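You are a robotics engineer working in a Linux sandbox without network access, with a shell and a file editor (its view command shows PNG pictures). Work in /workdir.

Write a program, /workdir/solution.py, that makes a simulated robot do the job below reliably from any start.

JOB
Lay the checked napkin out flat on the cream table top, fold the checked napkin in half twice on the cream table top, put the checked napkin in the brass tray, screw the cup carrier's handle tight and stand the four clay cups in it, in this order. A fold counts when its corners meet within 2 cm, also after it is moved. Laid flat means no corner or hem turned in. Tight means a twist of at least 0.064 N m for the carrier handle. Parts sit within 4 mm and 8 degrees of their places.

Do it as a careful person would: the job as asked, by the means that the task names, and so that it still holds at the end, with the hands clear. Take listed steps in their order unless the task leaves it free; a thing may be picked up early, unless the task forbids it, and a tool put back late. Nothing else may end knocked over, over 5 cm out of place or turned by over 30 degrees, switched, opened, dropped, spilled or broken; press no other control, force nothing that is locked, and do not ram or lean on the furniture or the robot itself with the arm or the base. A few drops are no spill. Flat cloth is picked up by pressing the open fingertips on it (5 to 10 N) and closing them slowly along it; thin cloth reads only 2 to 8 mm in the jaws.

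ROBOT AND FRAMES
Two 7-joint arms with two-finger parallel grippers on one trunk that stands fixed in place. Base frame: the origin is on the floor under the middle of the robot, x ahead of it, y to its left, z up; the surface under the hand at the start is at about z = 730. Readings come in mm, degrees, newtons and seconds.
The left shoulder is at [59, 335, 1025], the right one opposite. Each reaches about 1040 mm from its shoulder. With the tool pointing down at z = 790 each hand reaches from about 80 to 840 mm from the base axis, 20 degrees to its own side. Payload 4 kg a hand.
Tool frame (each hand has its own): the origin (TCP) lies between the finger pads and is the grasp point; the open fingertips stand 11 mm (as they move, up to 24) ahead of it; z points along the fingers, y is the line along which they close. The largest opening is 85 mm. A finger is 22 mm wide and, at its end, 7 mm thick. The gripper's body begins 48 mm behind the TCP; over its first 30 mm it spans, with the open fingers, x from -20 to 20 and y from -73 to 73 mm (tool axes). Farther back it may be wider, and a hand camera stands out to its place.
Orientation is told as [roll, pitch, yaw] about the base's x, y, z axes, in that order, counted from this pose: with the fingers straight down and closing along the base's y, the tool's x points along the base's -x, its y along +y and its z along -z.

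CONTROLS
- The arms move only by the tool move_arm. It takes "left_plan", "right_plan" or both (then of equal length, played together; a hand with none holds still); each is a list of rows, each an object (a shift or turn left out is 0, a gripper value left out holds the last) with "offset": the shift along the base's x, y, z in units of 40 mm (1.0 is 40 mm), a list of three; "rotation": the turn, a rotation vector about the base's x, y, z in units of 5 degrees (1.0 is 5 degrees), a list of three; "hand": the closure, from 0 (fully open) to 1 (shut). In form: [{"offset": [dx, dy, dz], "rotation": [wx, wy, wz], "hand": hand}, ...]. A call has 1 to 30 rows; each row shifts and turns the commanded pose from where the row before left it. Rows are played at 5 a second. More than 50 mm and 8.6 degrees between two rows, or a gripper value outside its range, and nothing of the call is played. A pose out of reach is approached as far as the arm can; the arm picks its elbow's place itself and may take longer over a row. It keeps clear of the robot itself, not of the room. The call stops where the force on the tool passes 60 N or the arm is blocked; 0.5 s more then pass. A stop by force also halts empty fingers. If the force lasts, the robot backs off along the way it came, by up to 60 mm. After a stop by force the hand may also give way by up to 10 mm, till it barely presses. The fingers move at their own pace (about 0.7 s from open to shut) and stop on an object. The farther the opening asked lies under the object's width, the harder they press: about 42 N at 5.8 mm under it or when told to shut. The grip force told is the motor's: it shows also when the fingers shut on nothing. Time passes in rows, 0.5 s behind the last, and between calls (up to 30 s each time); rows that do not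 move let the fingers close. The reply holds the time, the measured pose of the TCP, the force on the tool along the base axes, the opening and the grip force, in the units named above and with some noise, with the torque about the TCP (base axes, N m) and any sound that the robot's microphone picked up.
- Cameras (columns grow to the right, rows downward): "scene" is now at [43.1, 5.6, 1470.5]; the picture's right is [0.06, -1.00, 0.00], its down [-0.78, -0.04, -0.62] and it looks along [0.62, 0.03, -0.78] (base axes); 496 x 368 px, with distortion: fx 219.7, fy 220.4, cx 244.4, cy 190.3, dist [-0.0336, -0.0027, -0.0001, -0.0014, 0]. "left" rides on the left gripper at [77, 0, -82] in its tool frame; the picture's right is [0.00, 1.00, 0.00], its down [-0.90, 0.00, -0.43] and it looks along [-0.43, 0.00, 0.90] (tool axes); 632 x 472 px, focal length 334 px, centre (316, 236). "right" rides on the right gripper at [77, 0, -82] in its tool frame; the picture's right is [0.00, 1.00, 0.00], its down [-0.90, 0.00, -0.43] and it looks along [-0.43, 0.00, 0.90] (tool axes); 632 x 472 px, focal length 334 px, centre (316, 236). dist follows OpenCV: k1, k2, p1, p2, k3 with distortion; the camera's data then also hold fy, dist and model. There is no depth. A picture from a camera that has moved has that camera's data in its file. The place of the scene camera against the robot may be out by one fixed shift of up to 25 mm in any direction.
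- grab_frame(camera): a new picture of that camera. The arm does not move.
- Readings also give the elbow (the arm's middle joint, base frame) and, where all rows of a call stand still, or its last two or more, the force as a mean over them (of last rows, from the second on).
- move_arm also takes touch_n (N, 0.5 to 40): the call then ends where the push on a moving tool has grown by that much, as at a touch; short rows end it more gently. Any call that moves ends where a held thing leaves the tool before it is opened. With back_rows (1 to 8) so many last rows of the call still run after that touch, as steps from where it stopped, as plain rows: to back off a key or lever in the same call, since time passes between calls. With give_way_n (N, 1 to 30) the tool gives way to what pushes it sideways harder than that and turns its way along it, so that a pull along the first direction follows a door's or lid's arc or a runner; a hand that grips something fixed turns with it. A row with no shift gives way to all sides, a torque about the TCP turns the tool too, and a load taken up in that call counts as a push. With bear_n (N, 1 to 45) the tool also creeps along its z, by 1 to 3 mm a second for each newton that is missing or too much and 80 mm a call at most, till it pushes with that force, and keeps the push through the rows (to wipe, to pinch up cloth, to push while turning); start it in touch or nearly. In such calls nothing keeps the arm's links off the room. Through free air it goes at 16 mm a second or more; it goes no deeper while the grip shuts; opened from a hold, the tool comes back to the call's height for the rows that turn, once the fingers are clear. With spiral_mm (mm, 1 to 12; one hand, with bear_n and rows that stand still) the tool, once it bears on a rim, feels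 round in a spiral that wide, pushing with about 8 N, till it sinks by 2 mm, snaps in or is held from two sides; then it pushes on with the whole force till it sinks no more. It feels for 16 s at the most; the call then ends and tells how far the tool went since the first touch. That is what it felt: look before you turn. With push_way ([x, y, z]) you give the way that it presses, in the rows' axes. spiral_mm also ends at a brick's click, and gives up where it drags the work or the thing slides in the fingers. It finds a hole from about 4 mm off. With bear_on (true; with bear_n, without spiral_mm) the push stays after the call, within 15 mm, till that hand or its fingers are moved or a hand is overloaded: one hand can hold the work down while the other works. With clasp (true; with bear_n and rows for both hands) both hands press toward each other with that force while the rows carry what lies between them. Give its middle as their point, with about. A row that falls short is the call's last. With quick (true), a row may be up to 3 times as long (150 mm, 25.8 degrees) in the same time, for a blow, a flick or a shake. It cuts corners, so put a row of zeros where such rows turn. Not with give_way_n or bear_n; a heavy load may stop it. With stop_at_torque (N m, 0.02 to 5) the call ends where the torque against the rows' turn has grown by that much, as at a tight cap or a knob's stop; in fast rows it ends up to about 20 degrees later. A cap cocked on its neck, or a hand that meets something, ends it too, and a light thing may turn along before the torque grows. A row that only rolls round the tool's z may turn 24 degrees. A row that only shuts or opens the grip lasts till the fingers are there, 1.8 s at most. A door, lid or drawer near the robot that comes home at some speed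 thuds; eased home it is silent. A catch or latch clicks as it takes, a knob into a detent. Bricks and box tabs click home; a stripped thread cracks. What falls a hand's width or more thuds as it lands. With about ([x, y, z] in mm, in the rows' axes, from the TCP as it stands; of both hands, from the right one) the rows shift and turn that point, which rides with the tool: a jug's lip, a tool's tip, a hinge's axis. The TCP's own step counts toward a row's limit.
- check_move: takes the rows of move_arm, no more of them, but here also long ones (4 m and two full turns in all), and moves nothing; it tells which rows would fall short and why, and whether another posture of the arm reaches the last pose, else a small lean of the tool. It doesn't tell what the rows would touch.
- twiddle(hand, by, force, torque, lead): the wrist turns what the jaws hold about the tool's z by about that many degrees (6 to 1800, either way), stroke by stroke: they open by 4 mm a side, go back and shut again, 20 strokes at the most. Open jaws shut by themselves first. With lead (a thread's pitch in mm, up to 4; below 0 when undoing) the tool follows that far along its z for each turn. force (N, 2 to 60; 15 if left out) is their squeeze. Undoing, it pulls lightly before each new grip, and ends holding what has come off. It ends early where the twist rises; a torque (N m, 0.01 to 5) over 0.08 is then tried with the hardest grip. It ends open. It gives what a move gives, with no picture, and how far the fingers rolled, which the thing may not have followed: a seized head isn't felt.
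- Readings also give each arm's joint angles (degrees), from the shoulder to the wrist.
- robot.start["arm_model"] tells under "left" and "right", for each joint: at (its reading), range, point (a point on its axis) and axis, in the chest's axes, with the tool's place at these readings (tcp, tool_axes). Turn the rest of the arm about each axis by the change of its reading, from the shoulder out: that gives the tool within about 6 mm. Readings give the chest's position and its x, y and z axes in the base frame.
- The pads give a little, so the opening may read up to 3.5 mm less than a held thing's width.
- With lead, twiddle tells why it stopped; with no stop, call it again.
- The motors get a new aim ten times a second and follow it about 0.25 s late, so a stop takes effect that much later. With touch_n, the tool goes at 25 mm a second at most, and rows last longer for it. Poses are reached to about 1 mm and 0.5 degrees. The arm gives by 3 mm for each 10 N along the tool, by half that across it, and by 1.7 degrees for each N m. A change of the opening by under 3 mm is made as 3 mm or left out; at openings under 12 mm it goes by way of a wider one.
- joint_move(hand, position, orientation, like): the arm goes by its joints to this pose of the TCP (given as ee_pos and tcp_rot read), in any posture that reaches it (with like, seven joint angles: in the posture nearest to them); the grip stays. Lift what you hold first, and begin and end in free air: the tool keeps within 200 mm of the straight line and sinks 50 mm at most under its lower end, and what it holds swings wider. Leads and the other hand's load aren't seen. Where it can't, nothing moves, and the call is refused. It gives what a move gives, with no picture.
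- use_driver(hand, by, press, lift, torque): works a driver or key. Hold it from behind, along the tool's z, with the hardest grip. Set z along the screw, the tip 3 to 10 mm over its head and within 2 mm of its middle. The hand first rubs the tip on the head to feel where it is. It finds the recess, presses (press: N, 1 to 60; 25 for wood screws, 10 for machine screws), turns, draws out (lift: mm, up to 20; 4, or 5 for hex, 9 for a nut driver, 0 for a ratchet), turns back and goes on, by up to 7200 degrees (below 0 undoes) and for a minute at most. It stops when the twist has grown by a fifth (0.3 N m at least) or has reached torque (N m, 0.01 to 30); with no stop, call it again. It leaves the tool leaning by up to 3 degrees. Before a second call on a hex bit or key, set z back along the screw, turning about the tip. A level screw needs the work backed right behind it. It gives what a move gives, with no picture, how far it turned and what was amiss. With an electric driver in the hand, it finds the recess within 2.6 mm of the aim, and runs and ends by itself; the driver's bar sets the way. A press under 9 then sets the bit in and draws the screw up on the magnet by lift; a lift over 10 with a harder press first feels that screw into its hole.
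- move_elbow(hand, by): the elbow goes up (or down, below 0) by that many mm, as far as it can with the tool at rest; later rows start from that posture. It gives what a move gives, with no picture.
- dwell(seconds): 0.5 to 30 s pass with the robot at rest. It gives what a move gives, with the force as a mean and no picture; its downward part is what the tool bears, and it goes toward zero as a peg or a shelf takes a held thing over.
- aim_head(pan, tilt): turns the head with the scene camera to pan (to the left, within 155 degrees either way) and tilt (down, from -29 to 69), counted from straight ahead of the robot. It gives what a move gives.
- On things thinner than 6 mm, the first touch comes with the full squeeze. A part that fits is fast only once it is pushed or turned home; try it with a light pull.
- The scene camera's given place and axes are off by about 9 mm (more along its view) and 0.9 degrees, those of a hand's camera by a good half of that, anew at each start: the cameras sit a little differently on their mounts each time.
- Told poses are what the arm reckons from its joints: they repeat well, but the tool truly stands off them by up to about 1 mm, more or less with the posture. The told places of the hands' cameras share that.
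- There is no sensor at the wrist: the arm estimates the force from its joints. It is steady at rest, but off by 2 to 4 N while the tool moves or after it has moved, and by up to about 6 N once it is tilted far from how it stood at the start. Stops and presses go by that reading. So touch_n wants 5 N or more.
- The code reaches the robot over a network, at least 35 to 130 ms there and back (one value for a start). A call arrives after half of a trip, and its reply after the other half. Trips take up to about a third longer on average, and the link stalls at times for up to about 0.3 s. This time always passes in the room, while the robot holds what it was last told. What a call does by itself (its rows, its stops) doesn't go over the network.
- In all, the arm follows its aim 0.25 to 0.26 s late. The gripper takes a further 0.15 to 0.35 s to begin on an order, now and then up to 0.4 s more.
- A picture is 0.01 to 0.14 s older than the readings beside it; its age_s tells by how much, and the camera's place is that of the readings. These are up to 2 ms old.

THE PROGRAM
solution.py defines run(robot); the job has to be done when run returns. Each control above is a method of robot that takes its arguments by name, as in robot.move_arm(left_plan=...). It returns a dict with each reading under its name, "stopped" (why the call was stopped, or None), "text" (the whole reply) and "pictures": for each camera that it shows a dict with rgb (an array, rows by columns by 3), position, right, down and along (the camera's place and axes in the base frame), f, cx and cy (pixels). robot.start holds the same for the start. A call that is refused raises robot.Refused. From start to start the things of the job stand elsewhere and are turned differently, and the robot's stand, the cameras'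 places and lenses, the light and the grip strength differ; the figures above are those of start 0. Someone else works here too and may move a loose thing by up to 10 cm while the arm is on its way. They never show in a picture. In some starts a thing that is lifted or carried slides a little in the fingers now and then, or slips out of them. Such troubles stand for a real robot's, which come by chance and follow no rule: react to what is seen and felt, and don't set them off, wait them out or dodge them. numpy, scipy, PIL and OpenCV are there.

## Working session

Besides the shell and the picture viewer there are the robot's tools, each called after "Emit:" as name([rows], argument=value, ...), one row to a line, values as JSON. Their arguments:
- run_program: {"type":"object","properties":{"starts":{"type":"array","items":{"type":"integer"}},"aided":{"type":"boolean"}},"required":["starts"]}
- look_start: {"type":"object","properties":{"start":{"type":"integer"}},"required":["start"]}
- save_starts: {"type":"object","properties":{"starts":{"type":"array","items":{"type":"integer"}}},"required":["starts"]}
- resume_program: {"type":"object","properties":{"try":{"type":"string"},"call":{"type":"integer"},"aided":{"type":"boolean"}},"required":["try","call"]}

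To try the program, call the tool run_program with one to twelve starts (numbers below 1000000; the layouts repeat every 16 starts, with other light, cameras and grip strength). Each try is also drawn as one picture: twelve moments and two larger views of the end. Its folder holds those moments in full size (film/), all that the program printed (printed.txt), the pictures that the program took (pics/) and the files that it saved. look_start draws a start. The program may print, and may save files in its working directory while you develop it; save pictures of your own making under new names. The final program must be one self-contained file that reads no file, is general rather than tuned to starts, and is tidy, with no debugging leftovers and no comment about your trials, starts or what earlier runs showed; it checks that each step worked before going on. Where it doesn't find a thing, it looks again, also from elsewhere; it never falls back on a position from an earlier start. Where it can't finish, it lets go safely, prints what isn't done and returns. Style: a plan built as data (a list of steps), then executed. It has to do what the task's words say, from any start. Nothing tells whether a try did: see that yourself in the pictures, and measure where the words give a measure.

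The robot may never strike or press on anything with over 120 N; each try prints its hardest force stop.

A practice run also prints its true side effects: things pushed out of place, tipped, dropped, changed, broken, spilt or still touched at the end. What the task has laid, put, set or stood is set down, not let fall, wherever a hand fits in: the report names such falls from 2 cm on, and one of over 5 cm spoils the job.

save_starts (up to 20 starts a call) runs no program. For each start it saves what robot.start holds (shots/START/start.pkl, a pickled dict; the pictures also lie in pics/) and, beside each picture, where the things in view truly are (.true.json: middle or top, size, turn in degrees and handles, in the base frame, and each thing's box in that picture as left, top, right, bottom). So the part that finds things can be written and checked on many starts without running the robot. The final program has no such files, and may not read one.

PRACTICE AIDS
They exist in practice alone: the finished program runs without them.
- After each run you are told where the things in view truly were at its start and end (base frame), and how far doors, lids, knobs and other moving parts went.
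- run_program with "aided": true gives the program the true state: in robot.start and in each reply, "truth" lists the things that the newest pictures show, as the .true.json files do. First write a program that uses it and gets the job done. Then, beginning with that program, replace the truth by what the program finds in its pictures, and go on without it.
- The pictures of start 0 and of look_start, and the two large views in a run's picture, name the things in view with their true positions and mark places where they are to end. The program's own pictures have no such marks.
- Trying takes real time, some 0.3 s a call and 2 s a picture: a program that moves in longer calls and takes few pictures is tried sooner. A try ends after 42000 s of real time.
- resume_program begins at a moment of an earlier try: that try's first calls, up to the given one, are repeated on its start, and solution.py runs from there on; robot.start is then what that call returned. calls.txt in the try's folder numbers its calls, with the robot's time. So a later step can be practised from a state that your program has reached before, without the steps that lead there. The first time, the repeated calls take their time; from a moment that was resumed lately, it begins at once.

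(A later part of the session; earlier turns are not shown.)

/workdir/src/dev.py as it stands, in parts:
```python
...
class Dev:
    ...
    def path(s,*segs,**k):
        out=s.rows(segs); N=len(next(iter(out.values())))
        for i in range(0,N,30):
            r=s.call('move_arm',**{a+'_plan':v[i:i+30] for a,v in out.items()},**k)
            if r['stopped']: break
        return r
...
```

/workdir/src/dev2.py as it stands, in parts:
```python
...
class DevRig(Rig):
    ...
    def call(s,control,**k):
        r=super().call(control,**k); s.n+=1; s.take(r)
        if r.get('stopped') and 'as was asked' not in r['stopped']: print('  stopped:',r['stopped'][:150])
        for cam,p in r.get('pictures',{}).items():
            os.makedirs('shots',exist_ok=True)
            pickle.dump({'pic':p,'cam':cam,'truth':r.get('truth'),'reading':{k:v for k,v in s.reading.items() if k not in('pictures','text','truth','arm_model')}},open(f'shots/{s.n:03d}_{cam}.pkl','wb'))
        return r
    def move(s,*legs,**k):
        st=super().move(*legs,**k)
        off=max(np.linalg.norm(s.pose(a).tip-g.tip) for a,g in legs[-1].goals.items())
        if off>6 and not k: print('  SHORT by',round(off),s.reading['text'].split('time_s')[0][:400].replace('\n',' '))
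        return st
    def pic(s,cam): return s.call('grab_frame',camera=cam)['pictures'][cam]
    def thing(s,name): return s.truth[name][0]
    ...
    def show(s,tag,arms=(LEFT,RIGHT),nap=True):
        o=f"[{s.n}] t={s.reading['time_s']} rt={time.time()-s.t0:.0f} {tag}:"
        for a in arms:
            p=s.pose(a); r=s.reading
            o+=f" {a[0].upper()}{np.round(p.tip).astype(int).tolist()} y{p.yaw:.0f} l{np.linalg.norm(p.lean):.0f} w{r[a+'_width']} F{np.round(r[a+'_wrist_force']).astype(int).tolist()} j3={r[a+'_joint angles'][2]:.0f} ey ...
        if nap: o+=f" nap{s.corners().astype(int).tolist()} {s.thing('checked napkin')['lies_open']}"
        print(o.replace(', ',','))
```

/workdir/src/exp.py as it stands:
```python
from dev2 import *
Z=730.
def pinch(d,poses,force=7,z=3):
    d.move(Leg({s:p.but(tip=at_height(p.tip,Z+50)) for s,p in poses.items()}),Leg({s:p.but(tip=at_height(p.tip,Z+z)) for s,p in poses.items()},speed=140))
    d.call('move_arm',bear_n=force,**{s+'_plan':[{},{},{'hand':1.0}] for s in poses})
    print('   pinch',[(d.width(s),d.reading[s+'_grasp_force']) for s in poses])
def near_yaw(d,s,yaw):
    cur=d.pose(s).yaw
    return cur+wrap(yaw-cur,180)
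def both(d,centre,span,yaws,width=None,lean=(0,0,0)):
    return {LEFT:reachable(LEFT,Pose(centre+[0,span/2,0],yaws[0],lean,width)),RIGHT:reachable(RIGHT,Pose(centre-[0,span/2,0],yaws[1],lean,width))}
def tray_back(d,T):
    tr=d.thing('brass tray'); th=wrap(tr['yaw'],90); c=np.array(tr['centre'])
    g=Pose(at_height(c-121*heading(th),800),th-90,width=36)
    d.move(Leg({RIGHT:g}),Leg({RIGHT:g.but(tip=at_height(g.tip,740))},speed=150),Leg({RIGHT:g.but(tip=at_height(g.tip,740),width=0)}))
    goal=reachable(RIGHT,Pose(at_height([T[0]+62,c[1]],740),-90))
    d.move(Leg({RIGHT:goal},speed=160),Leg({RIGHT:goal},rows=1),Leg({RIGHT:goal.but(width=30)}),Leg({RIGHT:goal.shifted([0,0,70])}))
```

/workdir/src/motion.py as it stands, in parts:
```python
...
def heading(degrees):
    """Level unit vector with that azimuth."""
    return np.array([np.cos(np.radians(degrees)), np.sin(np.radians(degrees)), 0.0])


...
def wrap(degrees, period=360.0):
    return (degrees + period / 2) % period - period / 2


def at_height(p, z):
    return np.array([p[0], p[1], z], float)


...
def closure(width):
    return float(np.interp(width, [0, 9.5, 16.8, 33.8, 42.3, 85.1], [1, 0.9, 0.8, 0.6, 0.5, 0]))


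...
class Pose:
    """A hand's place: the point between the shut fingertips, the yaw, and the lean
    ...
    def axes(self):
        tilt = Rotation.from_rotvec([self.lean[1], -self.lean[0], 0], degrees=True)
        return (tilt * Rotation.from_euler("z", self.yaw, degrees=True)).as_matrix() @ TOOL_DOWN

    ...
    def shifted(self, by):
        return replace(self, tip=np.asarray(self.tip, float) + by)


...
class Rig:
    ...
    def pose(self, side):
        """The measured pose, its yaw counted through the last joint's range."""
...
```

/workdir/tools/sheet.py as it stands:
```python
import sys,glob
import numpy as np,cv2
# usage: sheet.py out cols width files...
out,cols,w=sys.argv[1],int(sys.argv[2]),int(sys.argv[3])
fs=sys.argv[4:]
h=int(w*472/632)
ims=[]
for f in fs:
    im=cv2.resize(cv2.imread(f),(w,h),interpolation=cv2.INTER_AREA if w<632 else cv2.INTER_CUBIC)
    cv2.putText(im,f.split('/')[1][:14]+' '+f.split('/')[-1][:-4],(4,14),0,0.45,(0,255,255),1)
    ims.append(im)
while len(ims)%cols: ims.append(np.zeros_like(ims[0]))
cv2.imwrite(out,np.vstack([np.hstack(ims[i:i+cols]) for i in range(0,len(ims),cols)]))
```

```bash
cd /workdir
cat > solution.py <<'E'
import sys; sys.path.insert(0,'/workdir/src')
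from exp import *
def run(robot):
    d=DevRig(robot); d.pic('scene')
    def st(tag):
        r=d.reading; h=d.thing('carrier handle'); c=d.thing('cup carrier')
        print(tag,r['time_s'],np.round(d.pose(LEFT).tip,1).tolist(),round(d.pose(LEFT).yaw),r['left_width'],'Fz',r['left_wrist_force'][2],'Tz',r['left_wrist_torque'][2],'ey',round(r['left_elbow'][1]),(r['stopped'] or '')[:50],'|h',h['yaw'],h['foot_top_z'][0],'c',c['centre'][:2],c['yaw'])
    def roll(a,step=13.):
        n=int(np.ceil(abs(a)/step)); return [{'rotation':[0,0,a/n/5]}]*n
    d.call('move_arm',left_plan=[{'hand':closure(38)}]*2+roll(45,24)); st('back')
    stops=0
    for k in range(16):
        d.call('move_arm',left_plan=[{'hand':1.}])
        r=d.call('move_arm',left_plan=roll(-180),stop_at_torque=.12,bear_n=4); d.pic(LEFT); st('turn')
        if r['stopped']: print(r['text'].split('time_s')[0])
        stops+=bool(r['stopped'])
        d.call('move_arm',left_plan=[{'hand':closure(38)}]+roll(225-d.pose(LEFT).yaw))
        if k<2 or r['stopped']: st('back')
        if stops>2 or abs(d.thing('cup carrier')['yaw']+84)>25: break
E
```

```text
(no output)
```

Emit:
resume_program(try="019_start3", call=97, aided=true)

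```text
start 3: the program ran to its end; ended at 237 s after 18 calls; force stops 0; side effects: none; picture: runs/022_start3/film.png
truly, at the start (base frame, mm): checked napkin middle [605.0, -3.0, 746.0], its own corners [[613.0, 113.0, 732.0], [589.0, 2.0, 730.0], [608.0, -122.0, 731.0], [643.0, 27.0, 730.0]], 17% lying open; cream table top top [670.0, 10.0, 730.0], turned -90.0 degrees; tea tray top [634.0, -299.0, 734.0], turned -104.0 degrees; cup carrier middle [458.0, 289.0, 753.0], turned -83.0 degrees; clay tea cup middle [569.0, 437.0, 762.0], turned 108.0 degrees; clay tea cup middle [604.0, 310.0, 762.0], turned 124.0 degrees; clay tea cup middle [685.0, 416.0, 762.0], turned -91.0 degrees; clay tea cup middle [702.0, 338.0, 762.0], turned -90.0 degrees; carrier handle middle [686.0, 210.0, 793.0], turned -114.0 degrees; brass tray middle [634.0, -299.0, 741.0], turned -104.0 degrees; carrier leaflet middle [862.0, 238.0, 863.0], turned -93.0 degrees
truly, at the end (base frame, mm): checked napkin middle [646.0, -305.0, 738.0], its own corners [[539.0, -350.0, 736.0], [551.0, -360.0, 757.0], [541.0, -356.0, 740.0], [551.0, -360.0, 737.0]], 25% lying open; cream table top top [670.0, 10.0, 730.0], turned -90.0 degrees; tea tray top [636.0, -299.0, 734.0], turned -105.0 degrees; cup carrier middle [458.0, 289.0, 753.0], turned -84.0 degrees; clay tea cup middle [569.0, 437.0, 762.0], turned 108.0 degrees; clay tea cup middle [604.0, 310.0, 762.0], turned 124.0 degrees; clay tea cup middle [702.0, 338.0, 762.0], turned -90.0 degrees; carrier handle middle [458.0, 289.0, 829.0], turned 173.0 degrees; brass tray middle [636.0, -299.0, 741.0], turned -105.0 degrees; carrier leaflet middle [862.0, 238.0, 863.0], turned -93.0 degrees
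back 202.3 [458.5, 288.5, 866.6] 226 38.9 Fz 0.4 Tz 0.19 ey 239  |h -114.0 767.0 c [458.0, 288.0] -84.0
turn 208.7 [458.0, 288.4, 865.9] 45 26.9 Fz 5.3 Tz 0.13 ey 349  |h 66.0 767.0 c [458.0, 289.0] -84.0
back 213.2 [458.2, 289.6, 864.4] 225 38.9 Fz 1.2 Tz 0.07 ey 243  |h 66.0 767.0 c [458.0, 289.0] -84.0
  stopped: stopped in row 14 (left hand): the torque grew by the amount asked; the commanded pose is now the measured one
turn 221.8 [458.3, 288.5, 863.9] 46 26.9 Fz 1.1 Tz 0.16 ey 353 stopped in row 14 (left hand): the torque grew by  |h -114.0 766.0 c [458.0, 289.0] -84.0

back 225.9 [458.1, 288.2, 863.5] 225 38.4 Fz 1.1 Tz -0.04 ey 253  |h -114.0 766.0 c [458.0, 289.0] -84.0
  stopped: stopped in row 4 (left hand): the torque grew by the amount asked; the commanded pose is now the measured one
turn 229.4 [458.1, 288.3, 863.6] 189 26.9 Fz 1.5 Tz 0.05 ey 276 stopped in row 4 (left hand): the torque grew by t |h -150.0 766.0 c [458.0, 289.0] -84.0

back 231.3 [458.4, 288.2, 863.9] 225 38.4 Fz 0.9 Tz 0.0 ey 256  |h -150.0 766.0 c [458.0, 289.0] -84.0
  stopped: stopped in row 4 (left hand): the torque grew by the amount asked; the commanded pose is now the measured one
turn 234.8 [458.3, 288.3, 863.8] 188 26.9 Fz 1.6 Tz 0.21 ey 279 stopped in row 4 (left hand): the torque grew by t |h 173.0 766.0 c [458.0, 289.0] -84.0

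back 236.5 [458.7, 288.4, 863.8] 225 38.9 Fz 1.5 Tz 0.13 ey 258  |h 173.0 766.0 c [458.0, 289.0] -84.0
```

```bash
cd /workdir
cat > solution.py <<'E'
import sys; sys.path.insert(0,'/workdir/src')
from exp import *
def run(robot):
    d=DevRig(robot); d.pic('scene')
    def st(tag):
        r=d.reading; h=d.thing('carrier handle'); c=d.thing('cup carrier')
        print(tag,r['time_s'],np.round(d.pose(LEFT).tip,1).tolist(),round(d.pose(LEFT).yaw),r['left_width'],'Fz',r['left_wrist_force'][2],'Tz',r['left_wrist_torque'][2],'ey',round(r['left_elbow'][1]),'|h',h['yaw'],h['foot_top_z'][0],'c',c['centre'][:2],c['yaw'])
    def roll(a,step=13.):
        n=int(np.ceil(abs(a)/step)); return [{'rotation':[0,0,a/n/5]}]*n
    d.call('move_arm',left_plan=[{'hand':closure(36)}]*2+roll(45,24)); st('back')
    stops=0
    for k in range(18):
        r=d.call('twiddle',hand=LEFT,by=180,lead=1.,torque=.12); d.pic('scene'); st('turn')
        ex={k:v for k,v in r.items() if not k.startswith(('left','right','chest','head')) and k not in('text','truth','pictures','time_s')}
        if k==0: print(r['text'][:1500])
        print('   ',ex)
        stops+=abs(r['fingers rolled'])<170
        if 225-d.pose(LEFT).yaw>3: d.call('move_arm',left_plan=roll(225-d.pose(LEFT).yaw))
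        if stops>2 or abs(d.thing('cup carrier')['yaw']+84)>25: break
E
```

```text
(no output)
```

Emit:
resume_program(try="019_start3", call=97, aided=true)

```text
start 3: the program ran to its end; ended at 313 s after 26 calls; force stops 0; side effects: none; picture: runs/023_start3/film.png
truly, at the start (base frame, mm): checked napkin middle [605.0, -3.0, 746.0], its own corners [[613.0, 113.0, 732.0], [589.0, 2.0, 730.0], [608.0, -122.0, 731.0], [643.0, 27.0, 730.0]], 17% lying open; cream table top top [670.0, 10.0, 730.0], turned -90.0 degrees; tea tray top [634.0, -299.0, 734.0], turned -104.0 degrees; cup carrier middle [458.0, 289.0, 753.0], turned -83.0 degrees; clay tea cup middle [569.0, 437.0, 762.0], turned 108.0 degrees; clay tea cup middle [604.0, 310.0, 762.0], turned 124.0 degrees; clay tea cup middle [685.0, 416.0, 762.0], turned -91.0 degrees; clay tea cup middle [702.0, 338.0, 762.0], turned -90.0 degrees; carrier handle middle [686.0, 210.0, 793.0], turned -114.0 degrees; brass tray middle [634.0, -299.0, 741.0], turned -104.0 degrees; carrier leaflet middle [862.0, 238.0, 863.0], turned -93.0 degrees
truly, at the end (base frame, mm): checked napkin middle [646.0, -305.0, 738.0], its own corners [[539.0, -350.0, 736.0], [551.0, -360.0, 757.0], [541.0, -356.0, 740.0], [551.0, -360.0, 737.0]], 25% lying open; cream table top top [670.0, 10.0, 730.0], turned -90.0 degrees; tea tray top [636.0, -299.0, 734.0], turned -105.0 degrees; cup carrier middle [458.0, 287.0, 753.0], turned -97.0 degrees; clay tea cup middle [569.0, 437.0, 762.0], turned 108.0 degrees; clay tea cup middle [604.0, 310.0, 762.0], turned 124.0 degrees; clay tea cup middle [702.0, 338.0, 762.0], turned -90.0 degrees; carrier handle middle [458.0, 287.0, 828.0],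 turned -124.0 degrees; brass tray middle [636.0, -299.0, 741.0], turned -105.0 degrees; carrier leaflet middle [862.0, 238.0, 863.0], turned -93.0 degrees
 239 |h -114.0 767.0 c [458.0, 288.0] -84.0
turn 211.6 [457.4, 287.8, 866.0] 45 40.9 Fz 1.3 Tz -0.03 ey 371 |h 66.0 767.0 c [458.0, 288.0] -84.0
time_s: 211.6
left_ee_pos: [457.4, 287.7, 889.5]
left_tcp_rot: [0.1, -0.1, 45.3]
left_wrist_force: [-1.0, -0.1, 1.3]
left_mean force: [-0.55, -0.1, 1.32]
left_wrist_torque: [0.06, -0.04, -0.03]
left_width: 40.9
left_grasp_force: 0.1
left_joint angles: [-11.2, 25.7, -23.6, 108.2, 13.5, 48.9, 115.5]
left_elbow: [235.0, 371.2, 1404.7]
right_ee_pos: [450.0, -250.2, 1023.7]
right_tcp_rot: [0.0, -0.3, 179.8]
right_wrist_force: [1.0, 1.3, -0.2]
right_mean force: [0.98, 1.26, -0.19]
right_wrist_torque: [-0.17, 0.09, -0.03]
right_width: 85.1
right_grasp_force: 0.0
right_joint angles: [28.0, 14.1, 21.4, 95.1, -5.4, 72.0, -5.8]
right_elbow: [155.2, -285.9, 1432.0]
chest position: [0.1, -0.0, 1024.8]
chest axes: [[1.0, 0.0, 0.0], [0.0, 1.0, 0.0], [0.0, 0.0, 1.0]]
head pan, tilt: [4.6, 55.0]
fingers rolled: 180.0
strokes: 2
    {'stopped': None, 'fingers rolled': 180.0, 'strokes': 2}
turn 224.4 [459.4, 288.8, 865.2] 45 40.9 Fz 0.9 Tz 0.15 ey 391 |h -114.0 766.0 c [458.0, 288.0] -84.0
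    {'stopped': None, 'fingers rolled': 180.0, 'strokes': 2}
turn 237.5 [458.4, 287.8, 865.2] 45 40.9 Fz 1.3 Tz 0.1 ey 399 |h 66.0 766.0 c [458.0, 288.0] -84.0
    {'stopped': None, 'fingers rolled': 180.0, 'strokes': 2}
turn 250.2 [459.5, 289.0, 864.5] 45 40.9 Fz -0.2 Tz 0.09 ey 400 |h -114.0 765.0 c [458.0, 288.0] -84.0
    {'stopped': None, 'fingers rolled': 180.0, 'strokes': 2}
turn 263.3 [458.4, 287.4, 864.4] 45 40.9 Fz 0.7 Tz 0.14 ey 401 |h 66.0 765.0 c [458.0, 288.0] -84.0
    {'stopped': None, 'fingers rolled': 180.0, 'strokes': 2}
  stopped: the twist at the wrist rose to the torque asked for
turn 284.5 [459.3, 287.6, 864.2] 103 40.9 Fz 0.8 Tz 0.2 ey 363 |h -115.0 764.0 c [459.0, 287.0] -87.0
    {'stopped': 'the twist at the wrist rose to the torque asked for', 'fingers rolled': 144.0, 'strokes': 3}
  stopped: the twist at the wrist rose to the torque asked for
turn 299.2 [459.4, 287.9, 864.5] 216 40.9 Fz 0.6 Tz 0.03 ey 299 |h -120.0 764.0 c [458.0, 287.0] -91.0
    {'stopped': 'the twist at the wrist rose to the torque asked for', 'fingers rolled': 2.0, 'strokes': 2}
  stopped: the twist at the wrist rose to the torque asked for
turn 312.2 [459.2, 287.5, 864.6] 220 40.9 Fz 0.7 Tz 0.11 ey 296 |h -124.0 764.0 c [458.0, 287.0] -97.0
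    {'stopped': 'the twist at the wrist rose to the torque asked for', 'fingers rolled': 2.0, 'strokes': 2}
```

```bash
cd /workdir
ls runs/023_start3/film; tail -28 runs/023_start3/calls.txt | head -30; python3 - <<'E'
import json,numpy as np
for s in range(16):
    th=json.load(open(f'shots/{s}/pics/000_scene.true.json'))['things']
    T=[t for t in th if t['name']=='cream table top'][0]['top']
    c=[t for t in th if t['name']=='cup carrier']
    cups=[np.array(t['centre'][:2])-T[:2] for t in th if t['name']=='clay tea cup']
    h=[np.array(t['centre'][:2])-T[:2] for t in th if t['name']=='carrier handle']
    print(s,T[:2],[((np.array(k['centre'][:2])-T[:2]).tolist(),k['yaw']%90) for k in c],[k.astype(int).tolist() for k in cups],[k.tolist() for k in h])
E
```

```text
00_200s.png
01_200s.png
02_212s.png
03_224s.png
04_224s.png
05_238s.png
06_250s.png
07_263s.png
08_285s.png
09_285s.png
10_312s.png
11_313s.png
96 200.2 s move_arm
97 200.3 s grab_frame
98 200.4 s grab_frame
99 202.3 s move_arm
100 211.6 s twiddle
101 211.7 s grab_frame
102 215.1 s move_arm
103 224.4 s twiddle
104 224.5 s grab_frame
105 227.8 s move_arm
106 237.5 s twiddle
107 237.5 s grab_frame
108 240.9 s move_arm
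109 250.2 s twiddle
110 250.3 s grab_frame
111 253.7 s move_arm
112 263.3 s twiddle
113 263.4 s grab_frame
114 266.8 s move_arm
115 284.5 s twiddle
116 284.6 s grab_frame
117 287.2 s move_arm
118 299.2 s twiddle
119 299.2 s grab_frame
120 300.0 s move_arm
121 312.2 s twiddle
122 312.2 s grab_frame
123 313.0 s move_arm
0 [720.0, 10.0] [([-213.0, 369.0], 4.0)] [[-71, 358], [-105, 220], [-2, 142], [21, 385]] [[19.0, 279.0]]
1 [670.0, 10.0] [([-205.0, 374.0], 6.0)] [[-55, 255], [-59, 395], [40, 432], [45, 265]] [[4.0, 151.0]]
2 [670.0, 110.0] [([-192.0, 226.0], 74.0)] [[-39, 416], [-161, 410], [48, 401], [14, 257]] [[-44.0, 141.0]]
3 [670.0, 10.0] [([-212.0, 279.0], 7.0)] [[-101, 427], [-66, 300], [15, 406], [32, 328]] [[16.0, 200.0]]
4 [620.0, 10.0] [([-214.0, 239.0], 84.0)] [[-60, 417], [-33, 187], [-45, 313], [49, 382]] [[63.0, 262.0]]
5 [670.0, 10.0] [([-198.0, 268.0], 86.0)] [[-94, 426], [-59, 345], [46, 360], [-57, 151]] [[63.0, 240.0]]
6 [620.0, 60.0] [([-164.0, 199.0], 6.0)] [[-87, 379], [22, 195], [-249, 367], [39, 304]] [[-32.0, 289.0]]
7 [570.0, 60.0] [([-211.0, 287.0], 65.0)] [[8, 402], [-57, 324], [-38, 205], [-118, 442]] [[40.0, 210.0]]
8 [620.0, 110.0] [([-204.0, 337.0], 73.0)] [[41, 294], [-59, 308], [25, 148], [39, 402]] [[-46.0, 236.0]]
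9 [620.0, 10.0] [([-181.0, 359.0], 89.0)] [[36, 188], [-223, 119], [2, 411], [-24, 291]] [[-59.0, 199.0]]
10 [720.0, 110.0] [([-200.0, 337.0], 6.0)] [[-53, 350], [-82, 167], [-29, 434], [48, 321]] [[-34.0, 266.0]]
11 [670.0, 10.0] [([-209.0, 308.0], 87.0)] [[-67, 357], [-143, 116], [21, 401], [-62, 228]] [[22.0, 220.0]]
12 [670.0, 10.0] [([-216.0, 334.0], 2.0)] [[-72, 377], [-179, 117], [32, 410], [26, 303]] [[-45.0, 255.0]]
13 [670.0, 10.0] [([-232.0, 315.0], 30.0)] [[-67, 341], [-37, 256], [20, 403], [-37, 153]] [[42.0, 245.0]]
14 [720.0, 110.0] [([-192.0, 284.0], 71.0)] [[-42, 413], [20, 177], [42, 431], [8, 316]] [[-61.0, 177.0]]
15 [670.0, 60.0] [([-225.0, 326.0], 85.0)] [[-53, 406], [-55, 306], [45, 437], [-72, 192]] [[34.0, 265.0]]
```

View /workdir/runs/023_start3/film.png

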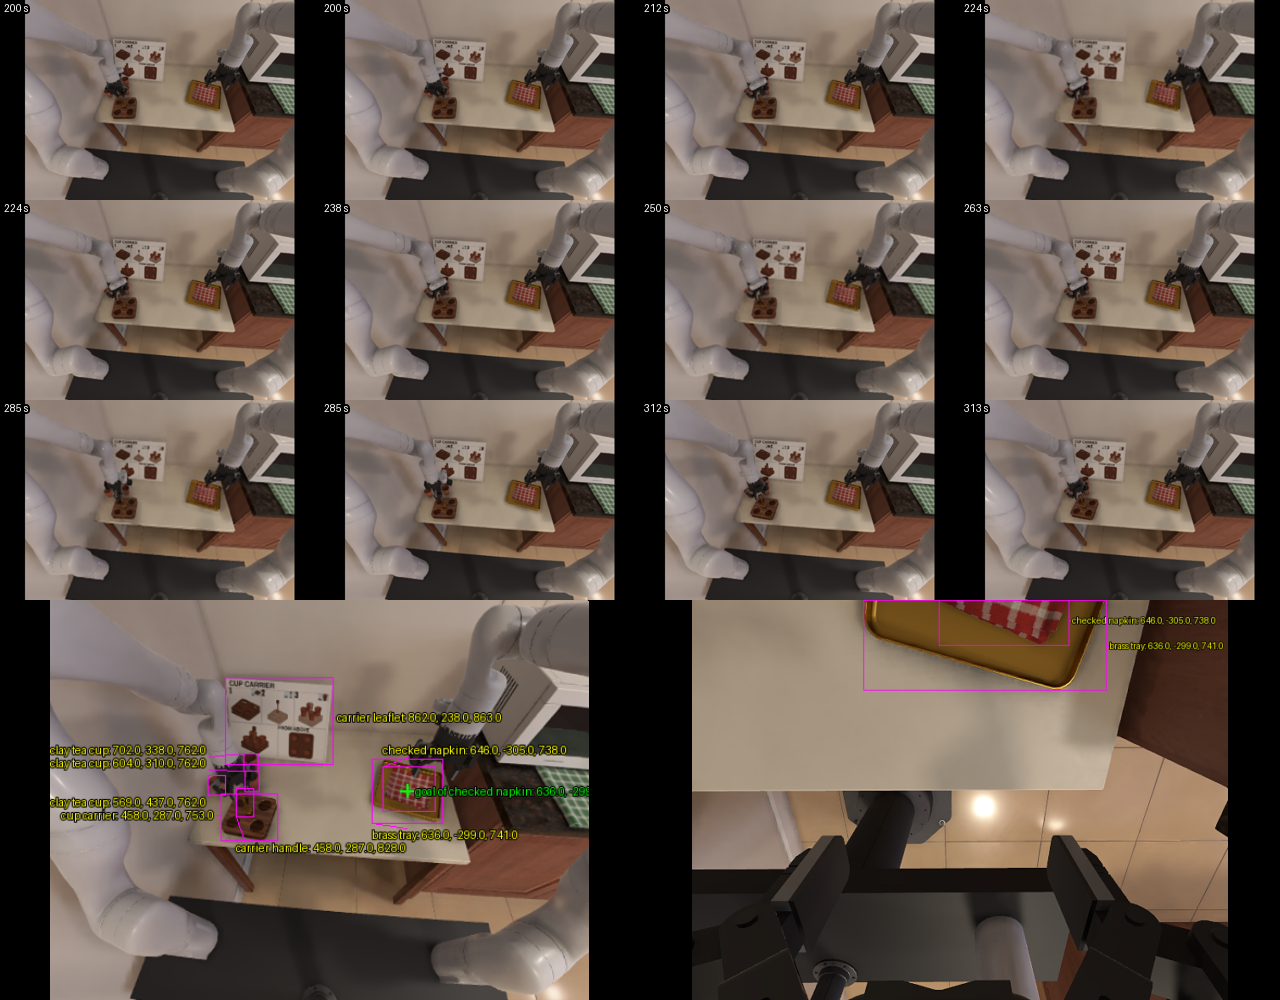

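```bash
cd /workdir; cat > solution.py <<'E'
import sys; sys.path.insert(0,'/workdir/src')
from exp import *
def about(tcp,yaw,lean,width=None):
    p=Pose(np.array(tcp,float),yaw,lean,width); return p.shifted(TCP_TO_TIP*p.axes()[:,2])
def run(robot):
    d=DevRig(robot); d.pic('scene')
    def tz(tag):
        v=[d.call('dwell',seconds=.5)['left_wrist_torque'][2] for _ in range(12)]; d.pic('scene')
        print(tag,round(np.mean(v),3),round(np.std(v),3),d.thing('carrier handle')['yaw'],d.thing('cup carrier')['yaw'])
    roll=lambda a,n:[{'rotation':[0,0,a/n/5]}]*n
    d.call('move_arm',left_plan=roll(60,6)); d.call('move_arm',left_plan=[{'hand':1.}])
    d.call('move_arm',left_plan=roll(-6,4)); tz('twisted')
    d.call('move_arm',left_plan=[{'hand':closure(40)}]); tz('free')
    p=d.pose(LEFT); d.move(Leg({LEFT:p.shifted([0,0,90])}))
    d.move(Leg({LEFT:Pose(np.array([560,120,900.]),180,width=68),RIGHT:Pose(np.array([520,-120,960.]),180)}))
    r=Rotation.from_matrix(np.array([[0,0,1.],[1,0,0],[0,1,0]]).T@TOOL_DOWN).as_euler('xyz',degrees=True)
    try:
        d.call('joint_move',hand=RIGHT,position=[560,-130,940],orientation=r.tolist()); d.pic(RIGHT)
        d.move(Leg({LEFT:Pose(np.array([560,120,900.]),90)})); d.pic(RIGHT)
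    except Exception as e: print(e)
    c=d.thing('cup carrier'); C=np.array(c['centre']); cups=[np.array(t['centre']) for t in d.truth['clay tea cup']]
    d.pic('scene'); cups=[np.array(t['centre']) for t in d.truth['clay tea cup']]; print(cups)
    outs=sorted([wrap(c['yaw']+45+90*k) for k in range(4)],key=lambda a:-heading(a)[1])
    for cup,o in zip(sorted(cups,key=lambda p:-p[1]),outs):
        hole=C+63.6*heading(o)
        y=90 if cup[1]>380 else 180
        f=lambda p,z,y,w=None:about(at_height(p,z),y,12*heading(y),w)
        d.move(Leg({LEFT:f(cup,900,y,72)}),Leg({LEFT:f(cup,840,y)})); d.pic(LEFT)
        d.move(Leg({LEFT:f(cup,792,y)},speed=100)); d.call('move_arm',left_plan=[{'hand':1.}]); d.show('grip',(LEFT,),0)
        y2=min([(o+180+k)%360 for k in(-40,0,40)],key=lambda a:abs(a-150))
        d.move(Leg({LEFT:f(cup,880,y)})); d.pic(LEFT)
        d.move(Leg({LEFT:f(cup,970,y)}),Leg({LEFT:f(hole,970,y2)}),Leg({LEFT:f(hole,845,y2)},speed=150)); d.pic(LEFT)
        print(d.move(Leg({LEFT:f(hole,790,y2)},speed=25),touch_n=5)); d.show('down',(LEFT,),0); print(d.reading['left_ee_pos']); d.pic(LEFT)
        p=d.pose(LEFT); d.move(Leg({LEFT:p.but(width=70)}),Leg({LEFT:p},rows=3),Leg({LEFT:p.shifted([0,0,130])})); d.pic(LEFT); d.pic('scene')
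        print(np.round(hole),[(t['centre'],t['tilt']) for t in d.truth['clay tea cup']])
E
```

```text
(no output)
```

Emit:
resume_program(try="023_start3", call=116, aided=true)

```text
start 3: the program ran to its end; ended at 406 s after 90 calls; force stops 0; side effects: none; picture: runs/024_start3/film.png
truly, at the start (base frame, mm): checked napkin middle [605.0, -3.0, 746.0], its own corners [[613.0, 113.0, 732.0], [589.0, 2.0, 730.0], [608.0, -122.0, 731.0], [643.0, 27.0, 730.0]], 17% lying open; cream table top top [670.0, 10.0, 730.0], turned -90.0 degrees; tea tray top [634.0, -299.0, 734.0], turned -104.0 degrees; cup carrier middle [458.0, 289.0, 753.0], turned -83.0 degrees; clay tea cup middle [569.0, 437.0, 762.0], turned 108.0 degrees; clay tea cup middle [604.0, 310.0, 762.0], turned 124.0 degrees; clay tea cup middle [685.0, 416.0, 762.0], turned -91.0 degrees; clay tea cup middle [702.0, 338.0, 762.0], turned -90.0 degrees; carrier handle middle [686.0, 210.0, 793.0], turned -114.0 degrees; brass tray middle [634.0, -299.0, 741.0], turned -104.0 degrees; carrier leaflet middle [862.0, 238.0, 863.0], turned -93.0 degrees
truly, at the end (base frame, mm): checked napkin middle [646.0, -305.0, 738.0], its own corners [[539.0, -350.0, 736.0], [551.0, -360.0, 757.0], [541.0, -356.0, 740.0], [551.0, -360.0, 737.0]], 25% lying open; cream table top top [670.0, 10.0, 730.0], turned -90.0 degrees; tea tray top [636.0, -299.0, 734.0], turned -105.0 degrees; cup carrier middle [458.0, 288.0, 753.0], turned -90.0 degrees; clay tea cup middle [414.0, 332.0, 771.0], turned -67.0 degrees; clay tea cup middle [414.0, 244.0, 771.0], turned 28.0 degrees; clay tea cup middle [503.0, 332.0, 771.0], turned 5.0 degrees; clay tea cup middle [681.0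, 458.0, 753.0], turned -45.0 degrees; carrier handle middle [458.0, 288.0, 828.0], turned -120.0 degrees; brass tray middle [636.0, -299.0, 741.0], turned -105.0 degrees
twisted 0.079 0.034 -120.0 -90.0
free 0.025 0.005 -120.0 -90.0
<frozen runpy>:88: UserWarning: Gimbal lock detected. Setting third angle to zero since it is not possible to uniquely determine all angles.
[array([569., 437., 762.]), array([604., 310., 762.]), array([685., 416., 762.]), array([702., 338., 762.])]
[42] t=336.9 rt=167 grip: L[569,441,769] y90 l12 w55.2 F[0,0,2] j3=-14 ey=404
stopped in row 11 (left hand): the force on the tool changed by as much as was asked; the commanded pose now lies on the row's line, as far along as the tool got
[47] t=347.6 rt=210 down: L[416,328,778] y275 l12 w55.2 F[3,-2,3] j3=3 ey=369
[414.9, 332.7, 801.0]
[414. 333. 753.] [([414.0, 332.0, 771.0], 0), ([604.0, 310.0, 762.0], 0), ([685.0, 416.0, 762.0], 0), ([702.0, 338.0, 762.0], 0)]
[55] t=359.0 rt=248 grip: L[685,421,769] y90 l12 w56.3 F[0,1,4] j3=-19 ey=400
stopped in row 12 (left hand): the force on the tool changed by as much as was asked; the commanded pose now lies on the row's line, as far along as the tool got
[60] t=368.1 rt=286 down: L[499,332,778] y185 l12 w56.3 F[0,-2,3] j3=-6 ey=360
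[503.9, 332.5, 800.8]
[504. 333. 753.] [([415.0, 332.0, 771.0], 0), ([604.0, 310.0, 762.0], 0), ([503.0, 332.0, 771.0], 0), ([702.0, 338.0, 762.0], 0)]
[68] t=376.3 rt=315 grip: L[697,338,770] y180 l12 w56.3 F[-2,0,1] j3=-4 ey=346
  SHORT by 234 
stopped in row 30 (left hand): the force on the tool changed by as much as was asked; the commanded pose now lies on the row's line, as far along as the tool got
[73] t=387.2 rt=359 down: L[587,287,834] y155 l11 w56.3 F[1,0,1] j3=-7 ey=318
[591.2, 285.4, 857.4]
[504. 243. 753.] [([414.0, 332.0, 771.0], 0), ([604.0, 310.0, 762.0], 0), ([503.0, 332.0, 771.0], 0), ([679.0, 274.0, 753.0], 81)]
[81] t=395.1 rt=387 grip: L[599,310,769] y180 l12 w56.3 F[0,0,1] j3=-2 ey=332
stopped in row 10 (left hand): the force on the tool changed by as much as was asked; the commanded pose now lies on the row's line, as far along as the tool got
[86] t=403.2 rt=420 down: L[415,248,782] y85 l12 w56.3 F[1,1,0] j3=-17 ey=292
[414.6, 243.4, 804.5]
[414. 243. 753.] [([414.0, 332.0, 771.0], 0), ([414.0, 244.0, 771.0], 0), ([503.0, 332.0, 771.0], 0), ([681.0, 458.0, 753.0], 82)]
```

```bash
cd /workdir
python3 tools/sheet.py viz/a.png 3 632 $(ls runs/024_start3/pics/*right.png | tail -2) $(ls runs/024_start3/pics/*left.png | tail -20 | head -4)
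```

```text
(no output)
```

View /workdir/viz/a.png

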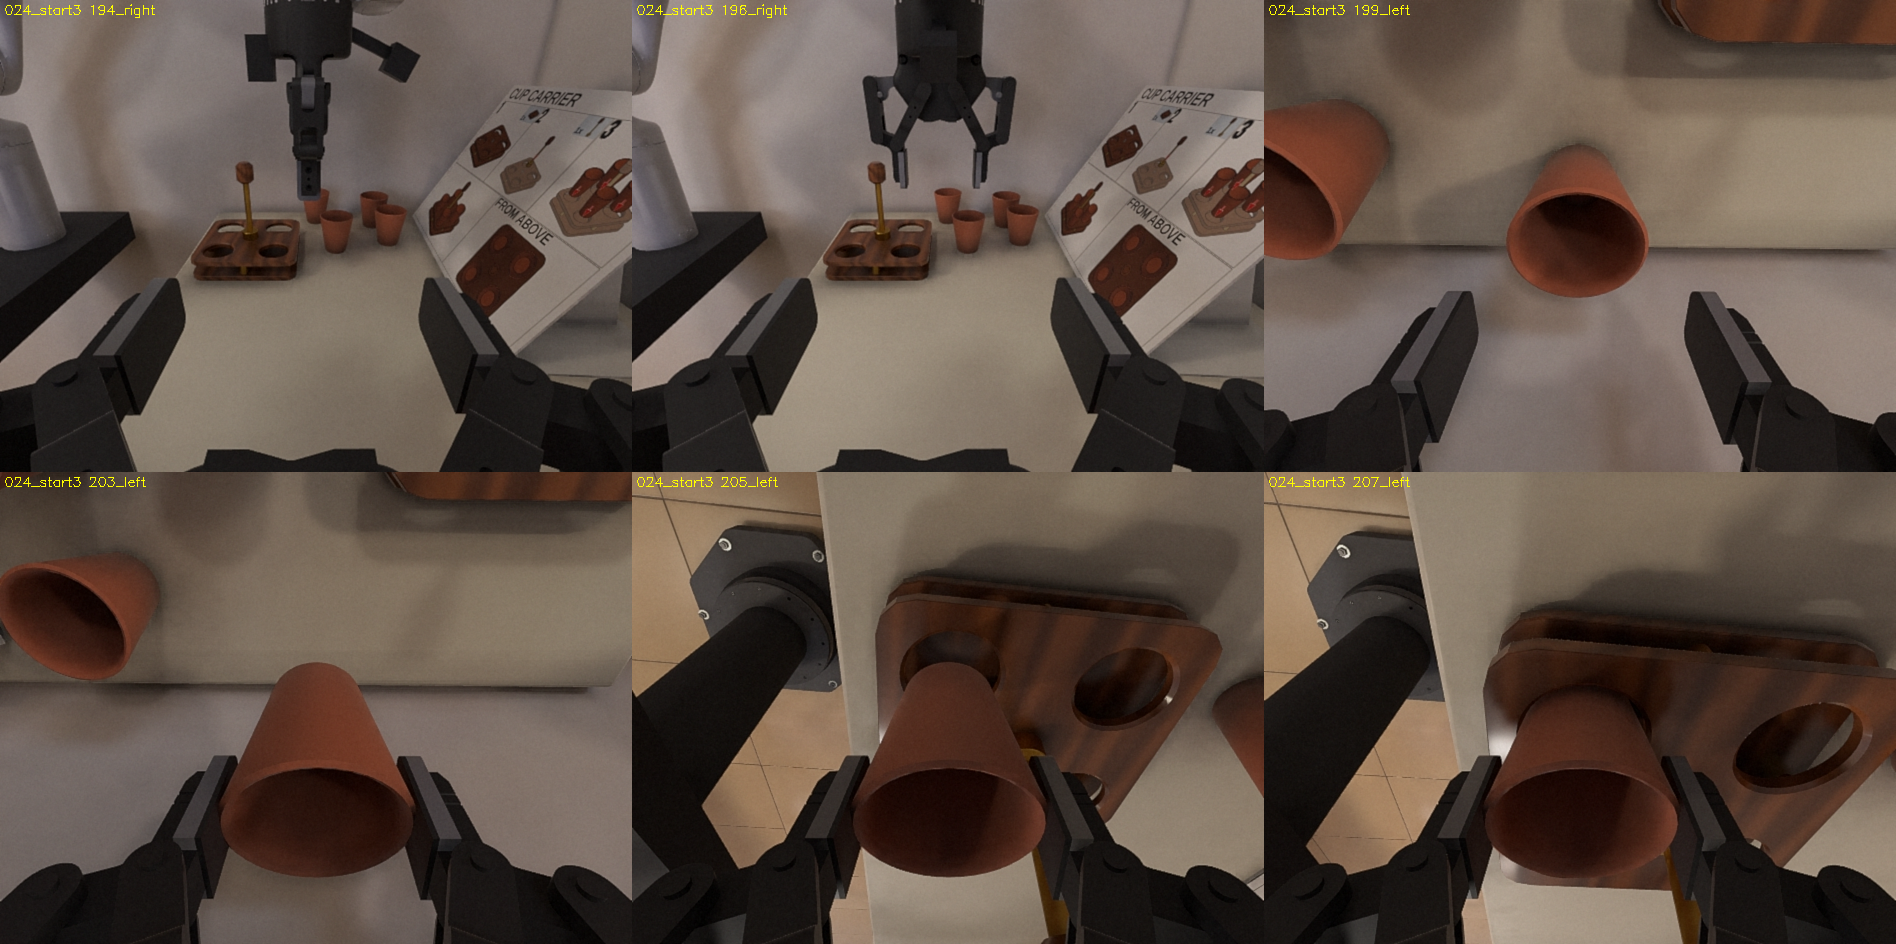

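```bash
cd /workdir
python3 - <<'E'
import cv2,numpy as np,json
ims=[]
for s in range(8):
    im=cv2.imread(f'shots/{s}/pics/000_right.png')
    a=im[270:472,0:230]; b=im[270:472,402:632]
    ims.append(np.hstack([a,b]))
    j=json.load(open(f'shots/{s}/pics/000_right.json')); print({k:v for k,v in j.items() if k in('f','fy','cx','cy','dist','model')})
im=np.vstack([np.hstack(ims[i:i+2]) for i in range(0,8,2)])
im=(255*(im/255.)**.6).astype('u1')
cv2.imwrite('viz/a.png',cv2.resize(im,None,fx=1.8,fy=1.8,interpolation=cv2.INTER_CUBIC))
E
```

```text
{'f': 333.7, 'cx': 316.0, 'cy': 236.0}
{'f': 333.7, 'cx': 316.0, 'cy': 236.0}
{'f': 333.7, 'cx': 316.0, 'cy': 236.0}
{'f': 333.7, 'cx': 316.0, 'cy': 236.0}
{'f': 333.7, 'cx': 316.0, 'cy': 236.0}
{'f': 333.7, 'cx': 316.0, 'cy': 236.0}
{'f': 333.7, 'cx': 316.0, 'cy': 236.0}
{'f': 333.7, 'cx': 316.0, 'cy': 236.0}
```

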